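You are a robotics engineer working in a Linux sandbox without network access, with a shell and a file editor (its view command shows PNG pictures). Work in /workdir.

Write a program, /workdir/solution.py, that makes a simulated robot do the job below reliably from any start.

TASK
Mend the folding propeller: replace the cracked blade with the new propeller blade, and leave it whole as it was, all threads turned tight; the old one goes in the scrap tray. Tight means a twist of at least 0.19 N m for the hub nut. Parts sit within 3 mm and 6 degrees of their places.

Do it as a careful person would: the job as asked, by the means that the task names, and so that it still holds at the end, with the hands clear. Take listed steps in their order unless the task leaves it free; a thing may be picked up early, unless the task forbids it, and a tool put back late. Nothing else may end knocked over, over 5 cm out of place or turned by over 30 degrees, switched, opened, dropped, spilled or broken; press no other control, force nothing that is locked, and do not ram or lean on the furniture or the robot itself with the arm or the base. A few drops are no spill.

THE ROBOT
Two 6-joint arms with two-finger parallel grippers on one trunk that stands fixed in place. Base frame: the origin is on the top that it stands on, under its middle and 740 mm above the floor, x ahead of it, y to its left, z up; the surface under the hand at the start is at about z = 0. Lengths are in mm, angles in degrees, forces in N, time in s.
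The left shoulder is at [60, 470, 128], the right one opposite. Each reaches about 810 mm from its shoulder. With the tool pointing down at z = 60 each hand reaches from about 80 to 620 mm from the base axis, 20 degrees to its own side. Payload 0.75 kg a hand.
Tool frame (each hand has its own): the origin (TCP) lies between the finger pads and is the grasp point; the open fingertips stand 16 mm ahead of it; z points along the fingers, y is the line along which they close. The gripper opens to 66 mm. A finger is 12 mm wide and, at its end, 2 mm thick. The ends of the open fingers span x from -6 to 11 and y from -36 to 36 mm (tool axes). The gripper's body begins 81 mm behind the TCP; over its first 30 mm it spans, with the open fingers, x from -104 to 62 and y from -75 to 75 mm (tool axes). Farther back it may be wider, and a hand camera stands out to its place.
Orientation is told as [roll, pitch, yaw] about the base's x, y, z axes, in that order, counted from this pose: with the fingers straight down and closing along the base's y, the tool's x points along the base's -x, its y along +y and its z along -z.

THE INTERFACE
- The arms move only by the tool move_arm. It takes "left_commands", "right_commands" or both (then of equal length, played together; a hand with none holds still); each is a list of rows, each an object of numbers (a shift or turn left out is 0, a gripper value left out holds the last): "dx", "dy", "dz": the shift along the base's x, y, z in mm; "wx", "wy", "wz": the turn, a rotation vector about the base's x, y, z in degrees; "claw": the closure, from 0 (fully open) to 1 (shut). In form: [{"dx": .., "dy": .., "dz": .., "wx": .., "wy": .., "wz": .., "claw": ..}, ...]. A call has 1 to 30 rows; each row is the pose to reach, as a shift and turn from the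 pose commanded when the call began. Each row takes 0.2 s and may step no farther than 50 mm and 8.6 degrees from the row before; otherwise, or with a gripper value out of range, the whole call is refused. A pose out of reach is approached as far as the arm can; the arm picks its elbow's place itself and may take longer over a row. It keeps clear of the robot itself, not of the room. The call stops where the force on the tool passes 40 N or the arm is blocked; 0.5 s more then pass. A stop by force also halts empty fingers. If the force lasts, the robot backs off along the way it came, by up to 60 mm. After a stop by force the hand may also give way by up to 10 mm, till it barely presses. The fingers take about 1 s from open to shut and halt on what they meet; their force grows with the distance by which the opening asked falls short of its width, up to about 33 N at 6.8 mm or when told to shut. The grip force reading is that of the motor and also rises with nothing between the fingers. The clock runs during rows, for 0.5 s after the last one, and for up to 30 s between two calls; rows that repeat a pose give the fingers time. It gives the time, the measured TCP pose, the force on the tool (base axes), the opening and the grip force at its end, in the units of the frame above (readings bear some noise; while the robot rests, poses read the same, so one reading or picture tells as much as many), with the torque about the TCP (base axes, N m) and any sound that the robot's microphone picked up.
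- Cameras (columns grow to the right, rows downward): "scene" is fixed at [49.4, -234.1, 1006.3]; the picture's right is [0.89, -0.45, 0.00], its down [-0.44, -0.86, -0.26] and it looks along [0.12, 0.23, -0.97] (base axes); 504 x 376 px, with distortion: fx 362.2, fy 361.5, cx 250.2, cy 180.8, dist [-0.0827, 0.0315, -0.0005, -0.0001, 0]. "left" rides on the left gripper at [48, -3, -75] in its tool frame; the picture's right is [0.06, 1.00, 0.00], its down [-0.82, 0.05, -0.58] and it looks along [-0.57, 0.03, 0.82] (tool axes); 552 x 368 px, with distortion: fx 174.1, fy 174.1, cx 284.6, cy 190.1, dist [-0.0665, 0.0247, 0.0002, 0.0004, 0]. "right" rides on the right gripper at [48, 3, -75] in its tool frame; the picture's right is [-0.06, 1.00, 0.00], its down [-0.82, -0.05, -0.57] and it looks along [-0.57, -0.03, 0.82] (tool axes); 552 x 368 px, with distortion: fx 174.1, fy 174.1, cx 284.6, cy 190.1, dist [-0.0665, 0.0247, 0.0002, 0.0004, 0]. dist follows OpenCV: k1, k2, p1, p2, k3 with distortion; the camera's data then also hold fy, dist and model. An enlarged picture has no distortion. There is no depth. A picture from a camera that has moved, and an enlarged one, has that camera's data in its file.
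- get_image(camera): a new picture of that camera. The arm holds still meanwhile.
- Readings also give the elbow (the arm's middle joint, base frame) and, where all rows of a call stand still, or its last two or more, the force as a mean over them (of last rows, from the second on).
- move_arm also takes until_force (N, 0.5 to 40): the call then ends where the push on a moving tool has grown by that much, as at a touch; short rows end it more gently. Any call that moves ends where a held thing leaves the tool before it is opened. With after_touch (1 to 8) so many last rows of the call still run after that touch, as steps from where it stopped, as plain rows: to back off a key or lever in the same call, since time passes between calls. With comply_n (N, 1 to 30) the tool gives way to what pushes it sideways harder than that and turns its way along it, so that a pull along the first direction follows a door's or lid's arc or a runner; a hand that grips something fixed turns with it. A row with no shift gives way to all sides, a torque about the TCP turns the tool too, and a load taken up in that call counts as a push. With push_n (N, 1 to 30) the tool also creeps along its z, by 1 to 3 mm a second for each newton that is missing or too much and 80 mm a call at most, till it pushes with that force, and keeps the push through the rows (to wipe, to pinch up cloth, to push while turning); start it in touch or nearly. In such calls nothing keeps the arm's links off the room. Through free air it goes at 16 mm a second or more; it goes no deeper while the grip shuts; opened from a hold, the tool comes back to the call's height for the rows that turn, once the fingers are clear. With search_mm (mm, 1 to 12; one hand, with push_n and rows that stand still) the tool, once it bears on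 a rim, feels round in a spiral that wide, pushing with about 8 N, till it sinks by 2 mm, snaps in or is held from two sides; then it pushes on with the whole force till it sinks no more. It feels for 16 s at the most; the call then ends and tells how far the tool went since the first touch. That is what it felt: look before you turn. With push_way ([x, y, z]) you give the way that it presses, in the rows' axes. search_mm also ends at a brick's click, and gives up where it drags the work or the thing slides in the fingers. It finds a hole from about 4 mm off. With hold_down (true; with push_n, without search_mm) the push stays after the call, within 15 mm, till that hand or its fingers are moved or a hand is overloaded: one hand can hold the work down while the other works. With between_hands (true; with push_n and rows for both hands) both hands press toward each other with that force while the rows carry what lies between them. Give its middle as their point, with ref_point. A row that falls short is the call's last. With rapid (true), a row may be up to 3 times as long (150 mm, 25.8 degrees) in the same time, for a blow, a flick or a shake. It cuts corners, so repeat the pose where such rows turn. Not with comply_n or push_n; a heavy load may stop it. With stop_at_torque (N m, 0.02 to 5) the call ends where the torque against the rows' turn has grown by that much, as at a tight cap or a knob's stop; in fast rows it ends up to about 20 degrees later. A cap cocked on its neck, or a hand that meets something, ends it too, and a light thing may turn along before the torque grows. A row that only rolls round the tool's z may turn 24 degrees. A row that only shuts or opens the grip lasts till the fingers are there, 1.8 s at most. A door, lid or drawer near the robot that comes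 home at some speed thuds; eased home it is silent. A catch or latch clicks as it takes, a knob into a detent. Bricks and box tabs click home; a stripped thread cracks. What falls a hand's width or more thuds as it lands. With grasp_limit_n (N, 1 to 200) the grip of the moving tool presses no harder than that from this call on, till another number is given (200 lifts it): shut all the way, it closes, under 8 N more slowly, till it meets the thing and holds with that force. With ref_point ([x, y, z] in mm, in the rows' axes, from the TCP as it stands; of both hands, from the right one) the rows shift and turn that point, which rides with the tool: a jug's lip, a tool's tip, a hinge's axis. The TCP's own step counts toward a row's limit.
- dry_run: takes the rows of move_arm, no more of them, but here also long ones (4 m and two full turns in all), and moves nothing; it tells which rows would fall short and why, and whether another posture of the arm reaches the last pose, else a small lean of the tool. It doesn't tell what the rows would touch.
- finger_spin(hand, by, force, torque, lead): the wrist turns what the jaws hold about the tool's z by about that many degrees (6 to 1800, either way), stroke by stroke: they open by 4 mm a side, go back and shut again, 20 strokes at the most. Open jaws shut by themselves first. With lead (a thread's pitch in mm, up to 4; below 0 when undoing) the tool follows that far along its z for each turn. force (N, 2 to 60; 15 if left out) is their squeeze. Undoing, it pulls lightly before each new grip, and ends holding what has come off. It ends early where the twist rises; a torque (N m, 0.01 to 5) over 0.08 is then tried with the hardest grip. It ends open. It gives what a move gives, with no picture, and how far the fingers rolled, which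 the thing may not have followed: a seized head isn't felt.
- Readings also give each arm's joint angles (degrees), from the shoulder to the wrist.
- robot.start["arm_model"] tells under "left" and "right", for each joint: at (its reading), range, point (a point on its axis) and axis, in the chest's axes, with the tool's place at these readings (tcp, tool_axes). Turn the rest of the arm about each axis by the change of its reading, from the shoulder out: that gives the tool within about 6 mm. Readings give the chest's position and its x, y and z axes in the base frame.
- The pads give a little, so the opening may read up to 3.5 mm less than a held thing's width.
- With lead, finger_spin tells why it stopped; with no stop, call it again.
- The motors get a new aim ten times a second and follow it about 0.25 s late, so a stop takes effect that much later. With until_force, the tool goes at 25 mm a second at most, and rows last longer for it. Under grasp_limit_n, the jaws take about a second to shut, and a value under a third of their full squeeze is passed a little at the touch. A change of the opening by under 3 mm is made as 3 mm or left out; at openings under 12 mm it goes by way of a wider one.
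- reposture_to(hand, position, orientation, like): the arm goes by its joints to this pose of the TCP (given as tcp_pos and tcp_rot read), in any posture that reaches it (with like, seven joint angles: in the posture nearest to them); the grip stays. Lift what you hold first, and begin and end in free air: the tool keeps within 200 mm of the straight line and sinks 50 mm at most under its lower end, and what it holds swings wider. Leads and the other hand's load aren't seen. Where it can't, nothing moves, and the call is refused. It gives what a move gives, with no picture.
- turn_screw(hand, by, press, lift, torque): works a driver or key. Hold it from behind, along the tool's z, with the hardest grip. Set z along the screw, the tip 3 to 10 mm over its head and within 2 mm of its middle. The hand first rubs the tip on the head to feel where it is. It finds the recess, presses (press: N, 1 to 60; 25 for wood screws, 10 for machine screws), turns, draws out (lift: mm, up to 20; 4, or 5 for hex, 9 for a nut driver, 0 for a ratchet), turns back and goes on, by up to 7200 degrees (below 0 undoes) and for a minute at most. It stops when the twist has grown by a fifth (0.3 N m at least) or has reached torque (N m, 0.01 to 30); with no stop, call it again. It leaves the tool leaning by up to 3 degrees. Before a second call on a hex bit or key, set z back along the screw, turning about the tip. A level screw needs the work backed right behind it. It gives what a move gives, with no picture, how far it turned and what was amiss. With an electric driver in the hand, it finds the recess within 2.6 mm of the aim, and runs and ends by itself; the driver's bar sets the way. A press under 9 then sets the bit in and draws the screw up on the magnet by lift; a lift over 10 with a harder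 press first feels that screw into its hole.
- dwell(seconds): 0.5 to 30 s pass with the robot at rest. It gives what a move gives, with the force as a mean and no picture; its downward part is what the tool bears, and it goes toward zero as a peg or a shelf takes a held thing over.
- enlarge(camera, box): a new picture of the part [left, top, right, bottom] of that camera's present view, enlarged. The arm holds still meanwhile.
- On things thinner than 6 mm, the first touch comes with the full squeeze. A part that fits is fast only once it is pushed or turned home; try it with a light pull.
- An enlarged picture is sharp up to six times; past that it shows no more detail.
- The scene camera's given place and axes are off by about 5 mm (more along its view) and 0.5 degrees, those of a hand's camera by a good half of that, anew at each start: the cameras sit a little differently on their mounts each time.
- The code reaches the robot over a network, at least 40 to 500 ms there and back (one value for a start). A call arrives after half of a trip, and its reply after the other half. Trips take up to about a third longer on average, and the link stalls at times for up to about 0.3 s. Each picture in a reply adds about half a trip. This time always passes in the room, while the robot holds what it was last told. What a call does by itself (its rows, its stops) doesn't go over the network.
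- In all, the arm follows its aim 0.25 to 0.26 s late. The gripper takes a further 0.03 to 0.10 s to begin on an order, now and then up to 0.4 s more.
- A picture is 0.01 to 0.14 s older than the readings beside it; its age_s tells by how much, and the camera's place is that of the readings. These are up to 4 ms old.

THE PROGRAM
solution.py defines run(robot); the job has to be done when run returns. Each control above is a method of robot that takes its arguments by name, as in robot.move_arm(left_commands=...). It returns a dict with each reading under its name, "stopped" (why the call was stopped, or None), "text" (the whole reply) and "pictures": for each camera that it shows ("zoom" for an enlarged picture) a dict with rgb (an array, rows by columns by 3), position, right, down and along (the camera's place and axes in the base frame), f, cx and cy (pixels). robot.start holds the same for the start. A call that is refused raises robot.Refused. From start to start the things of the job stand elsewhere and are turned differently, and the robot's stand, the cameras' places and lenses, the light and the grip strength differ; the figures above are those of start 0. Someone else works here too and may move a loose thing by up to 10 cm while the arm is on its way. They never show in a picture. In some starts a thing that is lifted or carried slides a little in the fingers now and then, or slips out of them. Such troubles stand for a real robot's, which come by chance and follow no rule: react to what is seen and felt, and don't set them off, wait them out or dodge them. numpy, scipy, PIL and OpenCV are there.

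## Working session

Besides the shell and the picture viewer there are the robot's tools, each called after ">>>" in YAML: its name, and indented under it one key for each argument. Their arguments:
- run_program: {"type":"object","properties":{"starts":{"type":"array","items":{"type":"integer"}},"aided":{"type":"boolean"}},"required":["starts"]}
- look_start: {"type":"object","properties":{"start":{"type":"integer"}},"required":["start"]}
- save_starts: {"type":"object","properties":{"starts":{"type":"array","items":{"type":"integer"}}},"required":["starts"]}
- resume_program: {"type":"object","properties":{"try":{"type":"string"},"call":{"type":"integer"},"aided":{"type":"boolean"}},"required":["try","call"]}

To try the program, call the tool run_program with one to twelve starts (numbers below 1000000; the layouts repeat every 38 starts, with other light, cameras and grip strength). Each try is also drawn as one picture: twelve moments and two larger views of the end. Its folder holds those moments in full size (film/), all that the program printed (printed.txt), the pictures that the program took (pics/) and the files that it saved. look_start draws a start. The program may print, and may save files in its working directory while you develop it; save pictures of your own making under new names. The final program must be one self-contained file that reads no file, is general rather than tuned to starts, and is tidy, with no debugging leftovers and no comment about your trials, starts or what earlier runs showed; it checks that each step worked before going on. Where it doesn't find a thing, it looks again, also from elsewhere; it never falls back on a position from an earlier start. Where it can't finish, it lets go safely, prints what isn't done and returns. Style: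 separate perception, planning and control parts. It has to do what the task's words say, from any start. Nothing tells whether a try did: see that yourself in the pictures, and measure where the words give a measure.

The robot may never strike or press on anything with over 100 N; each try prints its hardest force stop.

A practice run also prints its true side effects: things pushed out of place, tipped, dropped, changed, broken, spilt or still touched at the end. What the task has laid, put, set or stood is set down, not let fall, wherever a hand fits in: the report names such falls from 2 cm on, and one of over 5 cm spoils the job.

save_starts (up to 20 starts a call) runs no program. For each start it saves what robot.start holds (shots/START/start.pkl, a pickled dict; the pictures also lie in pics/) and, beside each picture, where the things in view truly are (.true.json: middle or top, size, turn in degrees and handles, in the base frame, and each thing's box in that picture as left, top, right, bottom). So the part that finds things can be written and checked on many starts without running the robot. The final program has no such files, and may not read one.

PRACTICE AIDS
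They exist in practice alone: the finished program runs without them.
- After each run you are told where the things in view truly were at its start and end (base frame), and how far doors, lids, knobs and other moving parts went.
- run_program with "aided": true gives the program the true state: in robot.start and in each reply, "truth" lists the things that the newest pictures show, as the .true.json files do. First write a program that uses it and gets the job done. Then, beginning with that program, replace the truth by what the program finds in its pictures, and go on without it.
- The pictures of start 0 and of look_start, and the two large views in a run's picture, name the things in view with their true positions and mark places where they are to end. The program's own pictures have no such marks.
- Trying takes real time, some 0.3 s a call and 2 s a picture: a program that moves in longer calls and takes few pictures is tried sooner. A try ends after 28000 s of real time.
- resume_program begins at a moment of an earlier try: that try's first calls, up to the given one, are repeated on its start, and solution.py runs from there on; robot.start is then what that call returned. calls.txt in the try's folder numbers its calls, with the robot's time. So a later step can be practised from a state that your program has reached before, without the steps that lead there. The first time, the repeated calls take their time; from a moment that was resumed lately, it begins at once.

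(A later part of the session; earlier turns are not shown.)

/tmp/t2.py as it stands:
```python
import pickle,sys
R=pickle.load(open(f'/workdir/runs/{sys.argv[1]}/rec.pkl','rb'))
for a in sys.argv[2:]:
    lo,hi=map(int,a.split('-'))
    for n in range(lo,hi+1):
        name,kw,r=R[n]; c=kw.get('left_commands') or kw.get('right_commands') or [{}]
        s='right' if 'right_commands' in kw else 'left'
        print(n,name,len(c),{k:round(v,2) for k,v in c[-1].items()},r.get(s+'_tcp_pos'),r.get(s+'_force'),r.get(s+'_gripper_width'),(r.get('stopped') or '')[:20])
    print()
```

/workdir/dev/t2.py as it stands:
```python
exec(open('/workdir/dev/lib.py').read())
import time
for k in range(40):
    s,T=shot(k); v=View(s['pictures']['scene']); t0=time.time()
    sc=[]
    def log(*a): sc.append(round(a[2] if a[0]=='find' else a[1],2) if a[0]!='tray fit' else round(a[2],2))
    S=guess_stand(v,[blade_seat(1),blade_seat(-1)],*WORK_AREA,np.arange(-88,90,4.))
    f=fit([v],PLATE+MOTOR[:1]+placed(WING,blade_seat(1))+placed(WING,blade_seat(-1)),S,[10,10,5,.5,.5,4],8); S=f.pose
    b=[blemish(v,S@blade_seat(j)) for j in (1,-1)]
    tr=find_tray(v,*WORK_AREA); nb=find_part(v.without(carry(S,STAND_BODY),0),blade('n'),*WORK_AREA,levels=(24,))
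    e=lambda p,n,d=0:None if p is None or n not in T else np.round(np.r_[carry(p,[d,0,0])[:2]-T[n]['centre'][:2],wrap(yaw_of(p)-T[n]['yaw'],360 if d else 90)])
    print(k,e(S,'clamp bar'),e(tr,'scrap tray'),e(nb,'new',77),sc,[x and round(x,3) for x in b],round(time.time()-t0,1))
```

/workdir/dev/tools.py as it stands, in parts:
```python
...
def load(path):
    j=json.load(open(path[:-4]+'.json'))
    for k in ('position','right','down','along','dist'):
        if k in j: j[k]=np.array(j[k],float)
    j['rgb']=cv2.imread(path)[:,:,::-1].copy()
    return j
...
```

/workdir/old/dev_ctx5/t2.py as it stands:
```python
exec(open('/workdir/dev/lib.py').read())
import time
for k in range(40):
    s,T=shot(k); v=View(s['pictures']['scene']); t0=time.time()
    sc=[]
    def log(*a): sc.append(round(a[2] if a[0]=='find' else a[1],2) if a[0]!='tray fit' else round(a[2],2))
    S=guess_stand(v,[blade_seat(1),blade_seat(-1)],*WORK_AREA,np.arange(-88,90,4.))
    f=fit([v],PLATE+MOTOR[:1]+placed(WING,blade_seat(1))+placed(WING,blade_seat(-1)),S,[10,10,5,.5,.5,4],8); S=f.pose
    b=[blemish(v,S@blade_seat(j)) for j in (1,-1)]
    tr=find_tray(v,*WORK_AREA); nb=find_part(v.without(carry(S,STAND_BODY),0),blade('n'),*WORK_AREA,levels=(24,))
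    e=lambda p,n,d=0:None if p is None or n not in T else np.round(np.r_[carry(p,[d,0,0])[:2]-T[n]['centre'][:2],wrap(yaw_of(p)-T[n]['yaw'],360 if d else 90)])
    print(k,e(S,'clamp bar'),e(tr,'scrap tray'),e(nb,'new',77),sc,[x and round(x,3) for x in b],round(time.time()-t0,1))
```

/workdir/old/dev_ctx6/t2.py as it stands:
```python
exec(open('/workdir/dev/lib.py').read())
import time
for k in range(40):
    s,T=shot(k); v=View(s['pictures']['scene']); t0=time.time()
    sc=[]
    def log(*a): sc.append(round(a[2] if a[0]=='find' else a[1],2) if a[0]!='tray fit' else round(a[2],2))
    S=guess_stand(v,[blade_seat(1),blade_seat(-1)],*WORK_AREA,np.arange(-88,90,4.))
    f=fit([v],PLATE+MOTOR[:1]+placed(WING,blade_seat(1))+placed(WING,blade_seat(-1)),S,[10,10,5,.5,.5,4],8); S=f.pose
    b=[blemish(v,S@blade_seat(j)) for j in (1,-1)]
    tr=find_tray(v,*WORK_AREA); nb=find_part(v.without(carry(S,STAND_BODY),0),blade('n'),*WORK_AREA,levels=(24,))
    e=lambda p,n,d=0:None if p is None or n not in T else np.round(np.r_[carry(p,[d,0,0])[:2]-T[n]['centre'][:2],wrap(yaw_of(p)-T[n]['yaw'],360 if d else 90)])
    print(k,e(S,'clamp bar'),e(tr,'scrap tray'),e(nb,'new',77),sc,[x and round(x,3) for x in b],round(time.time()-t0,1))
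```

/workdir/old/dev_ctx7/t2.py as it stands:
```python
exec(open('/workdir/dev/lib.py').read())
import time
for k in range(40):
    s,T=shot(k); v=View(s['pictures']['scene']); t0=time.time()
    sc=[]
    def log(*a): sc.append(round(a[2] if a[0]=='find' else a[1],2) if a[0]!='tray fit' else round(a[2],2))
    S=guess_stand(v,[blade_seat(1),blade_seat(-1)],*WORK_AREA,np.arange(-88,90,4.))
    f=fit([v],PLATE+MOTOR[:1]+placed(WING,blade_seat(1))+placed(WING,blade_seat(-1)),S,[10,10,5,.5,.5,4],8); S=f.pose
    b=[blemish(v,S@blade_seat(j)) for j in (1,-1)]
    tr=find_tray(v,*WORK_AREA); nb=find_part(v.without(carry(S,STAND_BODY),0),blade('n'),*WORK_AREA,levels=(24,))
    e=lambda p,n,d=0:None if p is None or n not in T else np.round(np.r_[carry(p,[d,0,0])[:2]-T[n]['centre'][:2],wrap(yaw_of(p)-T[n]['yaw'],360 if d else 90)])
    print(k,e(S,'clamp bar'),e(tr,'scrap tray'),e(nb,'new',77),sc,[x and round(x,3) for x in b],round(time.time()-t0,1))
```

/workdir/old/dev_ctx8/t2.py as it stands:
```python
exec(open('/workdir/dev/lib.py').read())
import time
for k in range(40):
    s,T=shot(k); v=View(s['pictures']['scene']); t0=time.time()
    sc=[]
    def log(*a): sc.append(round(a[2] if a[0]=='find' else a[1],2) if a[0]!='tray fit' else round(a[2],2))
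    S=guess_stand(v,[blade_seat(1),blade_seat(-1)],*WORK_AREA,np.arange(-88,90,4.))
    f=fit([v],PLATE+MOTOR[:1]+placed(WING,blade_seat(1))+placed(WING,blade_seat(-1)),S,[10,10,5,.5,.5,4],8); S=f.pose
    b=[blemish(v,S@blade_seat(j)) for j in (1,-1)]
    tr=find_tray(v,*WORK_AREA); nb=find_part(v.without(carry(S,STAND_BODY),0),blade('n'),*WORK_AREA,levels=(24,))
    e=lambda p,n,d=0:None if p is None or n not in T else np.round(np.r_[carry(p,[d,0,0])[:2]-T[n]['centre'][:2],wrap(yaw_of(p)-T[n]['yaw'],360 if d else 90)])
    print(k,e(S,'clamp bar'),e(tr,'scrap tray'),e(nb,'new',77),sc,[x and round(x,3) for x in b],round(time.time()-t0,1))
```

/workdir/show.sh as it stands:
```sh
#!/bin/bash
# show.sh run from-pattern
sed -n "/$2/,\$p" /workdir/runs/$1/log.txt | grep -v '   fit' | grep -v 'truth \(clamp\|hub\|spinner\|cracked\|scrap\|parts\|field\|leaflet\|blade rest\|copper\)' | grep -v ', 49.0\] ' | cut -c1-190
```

```bash
cd /workdir; grep -n '^#1[45][0-9] ' runs/044_start125/log.txt | cut -c1-200 | head -40; echo; grep -n '^#12[0-9] ' runs/044_start124/log.txt | cut -c1-200 | head -30; python3 /tmp/t2.py 044_start124 120-127
```

```text
90:#144 shut on cracked blade right [164.11 -25.78  61.97  -0.35  -0.29  91.93] F [0.6, 4.9, 1.2] T [-0.39, 0.17, 0.01] w 17.50 g 33.30 t 265.30
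91:#145 lifted right [163.93 -24.23  84.7   -0.22  -0.28  91.93] F [1.0, 1.4, -9.2] T [0.34, -0.18, -0.01] w 17.50 g 32.90 t 267.90
92:#147 load cracked blade [ -13.33   -0.18   18.28    0.49   -0.27 -179.7 ] [-0.03 -0.18  1.24 -0.15 -0.02 -0.01] 0.74 136 [0.29 0.07 0.33 0.66 0.33 0.09]
93:#147    truth cracked blade [165.0, -101.0, 72.0] -90.00 0
94:#147 bearing [-0.19  0.71  1.24 -0.1  -0.03  0.11] 0.72 240 [0.07 0.31 0.28 0.15 0.17 0.05]
95:#149 tray 0.34 [ 187.76 -300.61    0.      0.      0.    174.  ] [ 186.43 -291.38   -0.18   -0.15    0.17  177.68] 0.71 42 [0.65 1.27 1.98 0.98 0.87 0.42]
96:#152 load cracked blade [ -13.38   -0.16   18.33    0.59   -0.91 -179.68] [-0.05  0.01  0.05 -0.1   0.64  0.02] 0.85 160 [0.2  0.05 0.23 0.5  0.3  0.08]
97:#152    truth cracked blade [183.0, -311.0, 25.0] -4.00 0
98:#155 TROUBLE the right arm did not get there: out of reach 283.20
99:#155    truth propeller blade [132.0, 295.0, 28.0] -5.00 0
100:#155    truth propeller blade [165.0, 103.0, 49.0] 90.00 0
101:#155    truth clamp bar [63.0, 167.0, 5.0] -89.00 0
102:#155    truth hub nut [255.0, 142.0, 8.0] 62.00 0
103:#155    truth spinner [256.0, 62.0, 23.0] -90.00 0
104:#155    truth cracked blade [183.0, -309.0, 8.0] -4.00 0
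105:#155    truth scrap tray [189.0, -307.0, 14.0] -94.00 0
106:#155    truth copper link [-70.0, -200.0, 8.0] -90.00 0
107:#155    truth parts bin [500.0, 510.0, 30.0] -90.00 0
108:#155    truth parts bin [500.0, 340.0, 30.0] -90.00 0
109:#155    truth blade rest [131.0, 295.0, 12.0] -95.00 0
110:#155    truth field case [520.0, -430.0, 38.0] -90.00 0
111:#155    truth leaflet [438.0, -3.0, 133.0] -102.00 0

78:#121 load clamp bar [ 2.54 -0.06 18.15  0.13  0.65 -0.11] [-1.15 -0.06  1.28 -0.04  0.85  0.17] 0.84 271 [0.05 0.05 0.1  0.43 0.19 0.05]
79:#121    truth clamp bar [216.0, -49.0, 98.0] -90.00 0
80:#121 bearing [ 0.01  0.38  0.18 -0.01 -0.05 -0.05] 0.91 401 [0.04 0.12 0.14 0.12 0.09 0.05]
81:#121 parking clamp bar [-150.   -240.      0.      0.      0.     90.11] [  71.46 -278.62] 14.15
82:#124 load clamp bar [ 2.43 -0.12 18.21  0.51  0.63 -0.12] [-0.1  -0.05  0.06  0.37 -0.02 -0.02] 0.88 284 [0.04 0.05 0.1  0.43 0.19 0.05]
83:#124    truth clamp bar [71.0, -297.0, 23.0] -90.00 1
84:#126 STOPPED move_arm stopped in row 5 (right hand): the force on the tool passed its limit at 44 N (the readings are from after the
85:#127 TROUBLE the right arm did not get there: stopped in row 5 (right hand): the force on the tool passed its limit at 44 N (the readings are from after the stop); the commanded pose is now the mea
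86:#127    truth propeller blade [193.0, 237.0, 28.0] -7.00 0
87:#127    truth propeller blade [215.0, 53.0, 49.0] 90.00 0
88:#127    truth clamp bar [71.0, -299.0, 5.0] -90.00 0
89:#127    truth spinner [128.0, -156.0, 23.0] -90.00 0
90:#127    truth cracked blade [215.0, -153.0, 49.0] -90.00 0
91:#127    truth copper link [-20.0, -250.0, 8.0] -90.00 0
92:#127    truth scrap tray [301.0, -392.0, 14.0] -79.00 0
93:#127    truth parts bin [550.0, 460.0, 30.0] -90.00 0
94:#127    truth parts bin [550.0, 290.0, 30.0] -90.00 0
95:#127    truth blade rest [191.0, 237.0, 12.0] -97.00 0
96:#127    truth leaflet [433.0, -45.0, 133.0] -94.00 0
120 get_image 1 {} None None None 
121 enlarge 1 {} None None None 
122 move_arm 18 {'dx': -148.05, 'dy': -249.12, 'dz': -99.44, 'wx': -1.58, 'wy': 1.25, 'wz': 0.47} [66.5, -288.5, 39.1] [-1.6, 0.1, 7.4] 23.3 
123 get_image 1 {} None None None 
124 enlarge 1 {} None None None 
125 move_arm 4 {'dx': 0.63, 'dy': -0.94, 'dz': -18.47, 'wx': -0.16, 'wy': 0.48, 'wz': -0.12} [67.1, -290.4, 20.5] [-1.4, 0.2, 10.5] 23.3 
126 move_arm 5 {'dx': -0.11, 'dy': -0.53, 'dz': -8.89, 'wx': -0.28, 'wy': 0.09, 'wz': -0.32} [66.9, -289.6, 18.3] [0.0, 0.7, 1.7] 23.3 stopped in row 5 (ri
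127 reposture_to 1 {} [336.2, 457.4, 278.1] [-0.1, 0.1, -0.1] 65.9 
```

```bash
cd /workdir; python3 - <<'E'
import pickle,glob
R=pickle.load(open('/workdir/runs/044_start125/rec.pkl','rb'))
print(R[0][2]['arm_model']['right'])
for n in (151,152,153,154):
    for t in R[n][2].get('truth') or []:
        if 'blade' in t['name'] or 'tray' in t['name']: print(n,t)
E
ls runs/044_start125/ | head -80
```

```text
{'at': [50.83, 11.53, 0.0, 71.12, 0.12, 97.92, 50.72], 'range': [[-175.0, 175.0], [-104.0, 70.0], [0.0, 0.0], [2.0, 178.0], [-175.0, 175.0], [-105.0, 126.0], [-175.0, 175.0]], 'point': [[60.0, -470.0, -48.0], [60.0, -470.0, 0.0], [60.0, -470.0, 0.0], [134.7, -378.3, 282.1], [260.0, -224.5, 307.7], [322.7, -147.6, 320.5], [321.8, -148.3, 215.7]], 'axis': [[0.0, 0.0, 1.0], [-0.7753, 0.6316, 0.0], [0.0, 0.0, 0.0], [-0.7753, 0.6316, 0.0], [0.6264, 0.7689, 0.128], [-0.7754, 0.6314, 0.002], [-0.0078, -0.0064, -1.0]], 'slides': [False, False, False, False, False, False, False], 'tcp': [321.2, -148.9, 120.7], 'tool_axes': [[-1.0, -0.0014, 0.007], [-0.0015, 1.0, -0.0064], [-0.007, -0.0064, -1.0]]}
151 {'name': 'propeller blade', 'centre': [132.0, 295.0, 28.0], 'size': [175.0, 38.0, 8.0], 'yaw': -5.0, 'tilt': 0, 'foot_top_z': [24.0, 32.0]}
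151 {'name': 'propeller blade', 'centre': [165.0, 103.0, 49.0], 'size': [175.0, 38.0, 8.0], 'yaw': 90.0, 'tilt': 0, 'foot_top_z': [45.0, 53.0]}
151 {'name': 'cracked blade', 'centre': [183.0, -311.0, 25.0], 'size': [175.0, 38.0, 8.0], 'yaw': -4.0, 'tilt': 0, 'foot_top_z': [21.0, 29.0]}
151 {'name': 'scrap tray', 'top': [189.0, -308.0, 4.0], 'size': [90.0, 220.0], 'yaw': -94.0}
151 {'name': 'scrap tray', 'centre': [189.0, -308.0, 14.0], 'size': [100.0, 230.0, 28.0], 'yaw': -94.0, 'tilt': 0, 'foot_top_z': [0.0, 28.0]}
151 {'name': 'blade rest', 'centre': [131.0, 295.0, 12.0], 'size': [90.0, 200.0, 24.0], 'yaw': -95.0, 'tilt': 0, 'foot_top_z': [0.0, 24.0]}
152 {'name': 'propeller blade', 'centre': [132.0, 295.0, 28.0], 'size': [175.0, 38.0, 8.0], 'yaw': -5.0, 'tilt': 0, 'foot_top_z': [24.0, 32.0]}
152 {'name': 'propeller blade', 'centre': [165.0, 103.0, 49.0], 'size': [175.0, 38.0, 8.0], 'yaw': 90.0, 'tilt': 0, 'foot_top_z': [45.0, 53.0]}
152 {'name': 'cracked blade', 'centre': [183.0, -311.0, 25.0], 'size': [175.0, 38.0, 8.0], 'yaw': -4.0, 'tilt': 0, 'foot_top_z': [20.0, 29.0]}
152 {'name': 'scrap tray', 'top': [189.0, -308.0, 4.0], 'size': [90.0, 220.0], 'yaw': -94.0}
152 {'name': 'scrap tray', 'centre': [189.0, -308.0, 14.0], 'size': [100.0, 230.0, 28.0], 'yaw': -94.0, 'tilt': 0, 'foot_top_z': [0.0, 28.0]}
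152 {'name': 'blade rest', 'centre': [131.0, 295.0, 12.0], 'size': [90.0, 200.0, 24.0], 'yaw': -95.0, 'tilt': 0, 'foot_top_z': [0.0, 24.0]}
153 {'name': 'propeller blade', 'centre': [132.0, 295.0, 28.0], 'size': [175.0, 38.0, 8.0], 'yaw': -5.0, 'tilt': 0, 'foot_top_z': [24.0, 32.0]}
153 {'name': 'propeller blade', 'centre': [165.0, 103.0, 49.0], 'size': [175.0, 38.0, 8.0], 'yaw': 90.0, 'tilt': 0, 'foot_top_z': [45.0, 53.0]}
153 {'name': 'cracked blade', 'centre': [183.0, -310.0, 8.0], 'size': [175.0, 38.0, 8.0], 'yaw': -4.0, 'tilt': 0, 'foot_top_z': [4.0, 12.0]}
153 {'name': 'scrap tray', 'top': [189.0, -308.0, 4.0], 'size': [90.0, 220.0], 'yaw': -94.0}
153 {'name': 'scrap tray', 'centre': [189.0, -308.0, 14.0], 'size': [100.0, 230.0, 28.0], 'yaw': -94.0, 'tilt': 0, 'foot_top_z': [0.0, 28.0]}
153 {'name': 'blade rest', 'centre': [131.0, 295.0, 12.0], 'size': [90.0, 200.0, 24.0], 'yaw': -95.0, 'tilt': 0, 'foot_top_z': [0.0, 24.0]}
154 {'name': 'propeller blade', 'centre': [132.0, 295.0, 28.0], 'size': [175.0, 38.0, 8.0], 'yaw': -5.0, 'tilt': 0, 'foot_top_z': [24.0, 32.0]}
154 {'name': 'propeller blade', 'centre': [165.0, 103.0, 49.0], 'size': [175.0, 38.0, 8.0], 'yaw': 90.0, 'tilt': 0, 'foot_top_z': [45.0, 53.0]}
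154 {'name': 'cracked blade', 'centre': [183.0, -310.0, 8.0], 'size': [175.0, 38.0, 8.0], 'yaw': -4.0, 'tilt': 0, 'foot_top_z': [4.0, 12.0]}
154 {'name': 'scrap tray', 'top': [189.0, -307.0, 4.0], 'size': [90.0, 220.0], 'yaw': -94.0}
154 {'name': 'scrap tray', 'centre': [189.0, -307.0, 14.0], 'size': [100.0, 230.0, 28.0], 'yaw': -94.0, 'tilt': 0, 'foot_top_z': [0.0, 28.0]}
154 {'name': 'blade rest', 'centre': [131.0, 295.0, 12.0], 'size': [90.0, 200.0, 24.0], 'yaw': -95.0, 'tilt': 0, 'foot_top_z': [0.0, 24.0]}
calls.txt
film
film.png
log.txt
pics
printed.txt
rec.pkl
room.png
solution.py
v010_scene.pkl
v010_scene.png
v014_mount.pkl
v014_mount.png
v016_bearing.pkl
v016_bearing.png
v017_wing0.pkl
v017_wing0.png
v018_wing1.pkl
v018_wing1.png
v022_mount.pkl
v022_mount.png
v024_bearing.pkl
v024_bearing.png
v025_wing0.pkl
v025_wing0.png
v026_wing1.pkl
v026_wing1.png
v029_bearing.pkl
v029_bearing.png
v032_bearing.pkl
v032_bearing.png
v043_bearing.pkl
v043_bearing.png
v043_load.pkl
v043_load.png
v046_load.pkl
v046_load.png
v055_bearing.pkl
v055_bearing.png
v058_bearing.pkl
v058_bearing.png
v058_seat.pkl
v058_seat.png
v062_bearing.pkl
v062_bearing.png
v062_seat.pkl
v062_seat.png
v066_bearing.pkl
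v066_bearing.png
v066_seat.pkl
v066_seat.png
v070_bearing.pkl
v070_bearing.png
v070_seat.pkl
v070_seat.png
v074_bearing.pkl
v074_bearing.png
v074_seat.pkl
v074_seat.png
v078_bearing.pkl
v078_bearing.png
v078_seat.pkl
v078_seat.png
v082_bearing.pkl
v082_bearing.png
v082_seat.pkl
v082_seat.png
v086_bearing.pkl
v086_bearing.png
v086_seat.pkl
v086_seat.png
v090_bearing.pkl
v090_bearing.png
v090_seat.pkl
v090_seat.png
v094_bearing.pkl
v094_bearing.png
v094_seat.pkl
v094_seat.png
v099_bearing.pkl
```

```bash
cd /workdir; ./show.sh 044_start127 'fit the new blade' | head -70; python3 - <<'E'
import pickle
R=pickle.load(open('/workdir/runs/044_start127/rec.pkl','rb'))
for n in range(len(R)-24,len(R)):
    name,kw,r=R[n]
    print(n,name,r.get('left_tcp_pos'),r.get('left_tcp_rot'),r.get('left_joint angles'))
E
```

```text
#184 ===== fit the new blade 300.10
#186 find new blade [0.81, 0.8, 0.79, 0.78, 0.46, 0.45]
#186    truth propeller blade [254.0, 292.0, 28.0] -9.00 0
#189 find new blade [0.95, 0.94, 0.88, 0.87, 0.5, 0.46]
#189    truth propeller blade [254.0, 292.0, 28.0] -9.00 0
#189 grip new blade left [  0.08   0.    18.4    0.   -20.     0.  ] [166.11 317.04  12.91   0.01  -1.07 -10.07] 20.00
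#192 find new blade [0.92, 0.9, 0.76, 0.75, 0.45, 0.36]
#192    truth propeller blade [254.0, 292.0, 28.0] -9.00 0
#196 close new blade [168.51 318.26  13.75  -0.05   0.74 -11.21] [-0.69  1.42  0.98 -0.2   0.08 -0.25] 0.89 336 [0.1  0.04 0.16 0.41 0.17 0.07]
#203 shut on new blade left [167.92 317.1   32.52  -0.25 -19.42 -11.65] F [1.2, -0.3, 0.1] T [-0.18, -0.03, -0.12] w 19.90 g 33.40 t 343.50
#206 load new blade [ 6.31  0.06 16.75 -0.68 19.98 -1.6 ] [ 0.39  0.06 -1.07 -0.3  -0.17 -0.94] 0.57 135 [0.11 0.05 0.26 0.53 0.33 0.26]
#206 turnover [-33.39 253.85   0.     0.     0.    -1.1 ] 3.51 200
#209 over left [ 22.92 252.04 177.18 -10.37  84.77 -11.02] F [0.6, -2.5, 4.0] T [-0.03, -0.42, 0.13] w 19.90 g 33.60 t 357.60
#209    truth propeller blade [3.0, 240.0, 111.0] 180.00 105
#213 laid left [136.77 248.35  30.59  -1.48  -0.35  -2.15] F [3.2, -8.1, 0.2] T [0.35, 0.2, 0.07] w 19.20 g 5.70 t 366.80
#213    truth propeller blade [69.0, 263.0, 11.0] 156.00 171
#214 press 9.0 left [135.29 249.5   25.4   -0.78  -0.04  -2.76] F [2.1, -2.6, 6.3] T [0.32, 0.04, -0.01] w 19.20 g 5.60 t 368.50
#215 press 7.0 left [134.76 250.57  23.04  -0.62   0.03  -2.22] F [0.5, -2.5, 6.2] T [0.34, 0.16, 0.05] w 19.20 g 6.10 t 369.60
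#216 press 5.0 left [136.19 251.22  21.29  -0.43   0.1   -2.09] F [-1.1, -1.6, 6.5] T [0.4, 0.15, 0.09] w 19.20 g 5.60 t 370.70
#217 press 3.0 left [135.06 250.56  19.27  -0.26   0.15  -2.95] F [1.2, -1.5, 6.3] T [0.36, 0.2, 0.1] w 19.20 g 5.40 t 371.80
#218 press 1.0 left [136.08 250.27  17.77  -0.82  -0.17  -2.41] F [1.3, -4.6, 6.7] T [0.39, 0.06, -0.04] w 19.20 g 5.60 t 372.90
#219 press -1.0 left [135.8  251.49  14.45  -0.4    0.07  -2.36] F [1.6, -2.2, 5.9] T [0.4, 0.07, -0.08] w 19.20 g 5.70 t 374.00
#220 press -3.0 left [134.94 251.    12.34  -0.18   0.14  -2.52] F [1.0, 1.5, 8.3] T [0.37, 0.18, 0.13] w 19.20 g 5.60 t 375.10
#221 press -5.0 left [135.53 248.81  15.08  -1.2   -0.22  -2.56] F [2.5, -12.9, -2.7] T [0.38, 0.03, 0.02] w 19.20 g 5.90 t 376.20
#227 find new blade [0.83, 0.82, 0.7, 0.7, 0.56, 0.56, 0.47, 0.44, 0.38]
#227    truth propeller blade [67.0, 264.0, 2.0] 155.00 177
#231 uprightness 0.78 177 1.00 221
#231    truth propeller blade [67.0, 264.0, 2.0] 155.00 177
#231 grip new blade left [  0.08   0.    18.4    0.   -20.     0.  ] [131.02 245.67  -5.99   0.81   0.43 153.96] 4.55
#232 TROUBLE the left hand cannot reach [ 83. 219. 135.] 401.00
#232    truth propeller blade [67.0, 264.0, 2.0] 155.00 177
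#238 uprightness 0.76 173 1.00 221
#238    truth propeller blade [67.0, 264.0, 2.0] 155.00 177
#238 grip new blade left [  0.08   0.    18.4    0.   -20.     0.  ] [131.02 245.67  -5.99   0.81   0.43 153.96] 4.55
#239 TROUBLE the left hand cannot reach [ 83. 220. 136.] 406.80
#239    truth propeller blade [67.0, 264.0, 2.0] 155.00 177
#245 uprightness 0.78 177 0.99 217
#245    truth propeller blade [67.0, 264.0, 2.0] 155.00 177
#245 grip new blade left [  0.08   0.    18.4    0.   -20.     0.  ] [131.02 245.67  -5.99   0.81   0.43 153.96] 4.55
#246 TROUBLE the left hand cannot reach [ 84. 220. 135.] 412.70
#246    truth propeller blade [67.0, 264.0, 2.0] 155.00 177
#252 uprightness 0.79 178 1.00 220
#252    truth propeller blade [67.0, 264.0, 2.0] 155.00 177
#252 grip new blade left [  0.08   0.    18.4    0.   -20.     0.  ] [131.02 245.67  -5.99   0.81   0.43 153.96] 4.55
#253 TROUBLE the left hand cannot reach [ 84. 220. 136.] 418.60
#253    truth propeller blade [67.0, 264.0, 2.0] 155.00 177
#259 uprightness 0.74 168 1.00 221
#259    truth propeller blade [67.0, 264.0, 2.0] 155.00 177
#259 grip new blade left [  0.08   0.    18.4    0.   -20.     0.  ] [131.02 245.67  -5.99   0.81   0.43 153.96] 4.55
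#260 TROUBLE the left hand cannot reach [ 83. 220. 135.] 424.60
#260    truth propeller blade [67.0, 264.0, 2.0] 155.00 177
#266 uprightness 0.75 170 1.00 219
#266    truth propeller blade [67.0, 264.0, 2.0] 155.00 177
#266 grip new blade left [  0.08   0.    18.4    0.   -20.     0.  ] [131.02 245.67  -5.99   0.81   0.43 153.96] 4.55
#267 TROUBLE the left hand cannot reach [ 84. 221. 136.] 430.60
#267    truth propeller blade [67.0, 264.0, 2.0] 155.00 177
#273 uprightness 0.77 173 1.00 219
#273    truth propeller blade [67.0, 264.0, 2.0] 155.00 177
#273 grip new blade left [  0.08   0.    18.4    0.   -20.     0.  ] [131.02 245.67  -5.99   0.81   0.43 153.96] 4.55
#274 TROUBLE the left hand cannot reach [ 84. 219. 135.] 436.30
#274    truth propeller blade [67.0, 264.0, 2.0] 155.00 177
254 reposture_to [66.4, 181.3, 146.5] [-5.9, -1.7, 61.2] [93.0, -11.6, 0.0, 118.8, -6.4, 71.8, 156.0]
255 reposture_to [66.4, 181.3, 146.6] [-5.9, -1.7, 61.2] [93.0, -11.6, 0.0, 118.8, -6.4, 71.8, 156.0]
256 move_arm [66.4, 181.2, 146.6] [-5.9, -1.7, 61.2] [93.0, -11.6, 0.0, 118.8, -6.4, 71.8, 156.0]
257 move_arm [65.9, 181.5, 143.7] [-5.3, -2.5, 61.1] [92.9, -10.9, 0.0, 118.7, -6.1, 72.1, 155.7]
258 get_image None None None
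259 enlarge None None None
260 move_arm [66.0, 181.1, 144.0] [-5.3, -2.4, 61.1] [92.9, -10.9, 0.0, 118.6, -6.1, 72.2, 155.7]
261 reposture_to [65.6, 180.9, 144.2] [-5.4, -2.4, 61.1] [92.9, -10.9, 0.0, 118.6, -6.1, 72.2, 155.7]
262 reposture_to [65.6, 180.8, 144.3] [-5.4, -2.4, 61.1] [92.9, -10.9, 0.0, 118.5, -6.1, 72.2, 155.7]
263 move_arm [65.6, 180.8, 144.3] [-5.4, -2.3, 61.1] [92.9, -10.9, 0.0, 118.5, -6.1, 72.1, 155.7]
264 move_arm [67.1, 182.8, 146.9] [-5.8, -2.0, 61.5] [92.8, -11.7, 0.0, 118.8, -6.4, 72.3, 156.0]
265 get_image None None None
266 enlarge None None None
267 move_arm [67.1, 183.3, 146.6] [-5.8, -2.1, 61.5] [92.8, -11.8, 0.0, 118.9, -6.4, 72.3, 156.0]
268 reposture_to [67.2, 183.5, 146.9] [-5.8, -2.1, 61.5] [92.8, -11.8, 0.0, 118.9, -6.4, 72.3, 156.1]
269 reposture_to [67.2, 183.4, 146.9] [-5.8, -2.1, 61.5] [92.8, -11.8, 0.0, 118.9, -6.4, 72.3, 156.1]
270 move_arm [67.2, 183.3, 147.0] [-5.8, -2.1, 61.5] [92.8, -11.8, 0.0, 118.9, -6.4, 72.3, 156.1]
271 move_arm [66.9, 180.8, 142.8] [-5.6, -2.4, 61.3] [92.8, -10.8, 0.0, 118.8, -6.4, 71.8, 156.0]
272 get_image None None None
273 enlarge None None None
274 move_arm [66.6, 180.3, 143.2] [-5.6, -2.3, 61.3] [92.8, -10.8, 0.0, 118.7, -6.4, 71.8, 156.0]
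275 reposture_to [66.6, 180.0, 143.4] [-5.7, -2.2, 61.3] [92.9, -10.8, 0.0, 118.7, -6.4, 71.7, 156.0]
276 reposture_to [66.5, 180.0, 143.4] [-5.7, -2.2, 61.3] [92.9, -10.8, 0.0, 118.7, -6.4, 71.7, 156.0]
277 move_arm [345.3, 477.9, 279.0] [6.5, -0.2, -0.1] [2.9, -13.4, 0.0, 95.1, -6.5, 98.4, 1.8]
```

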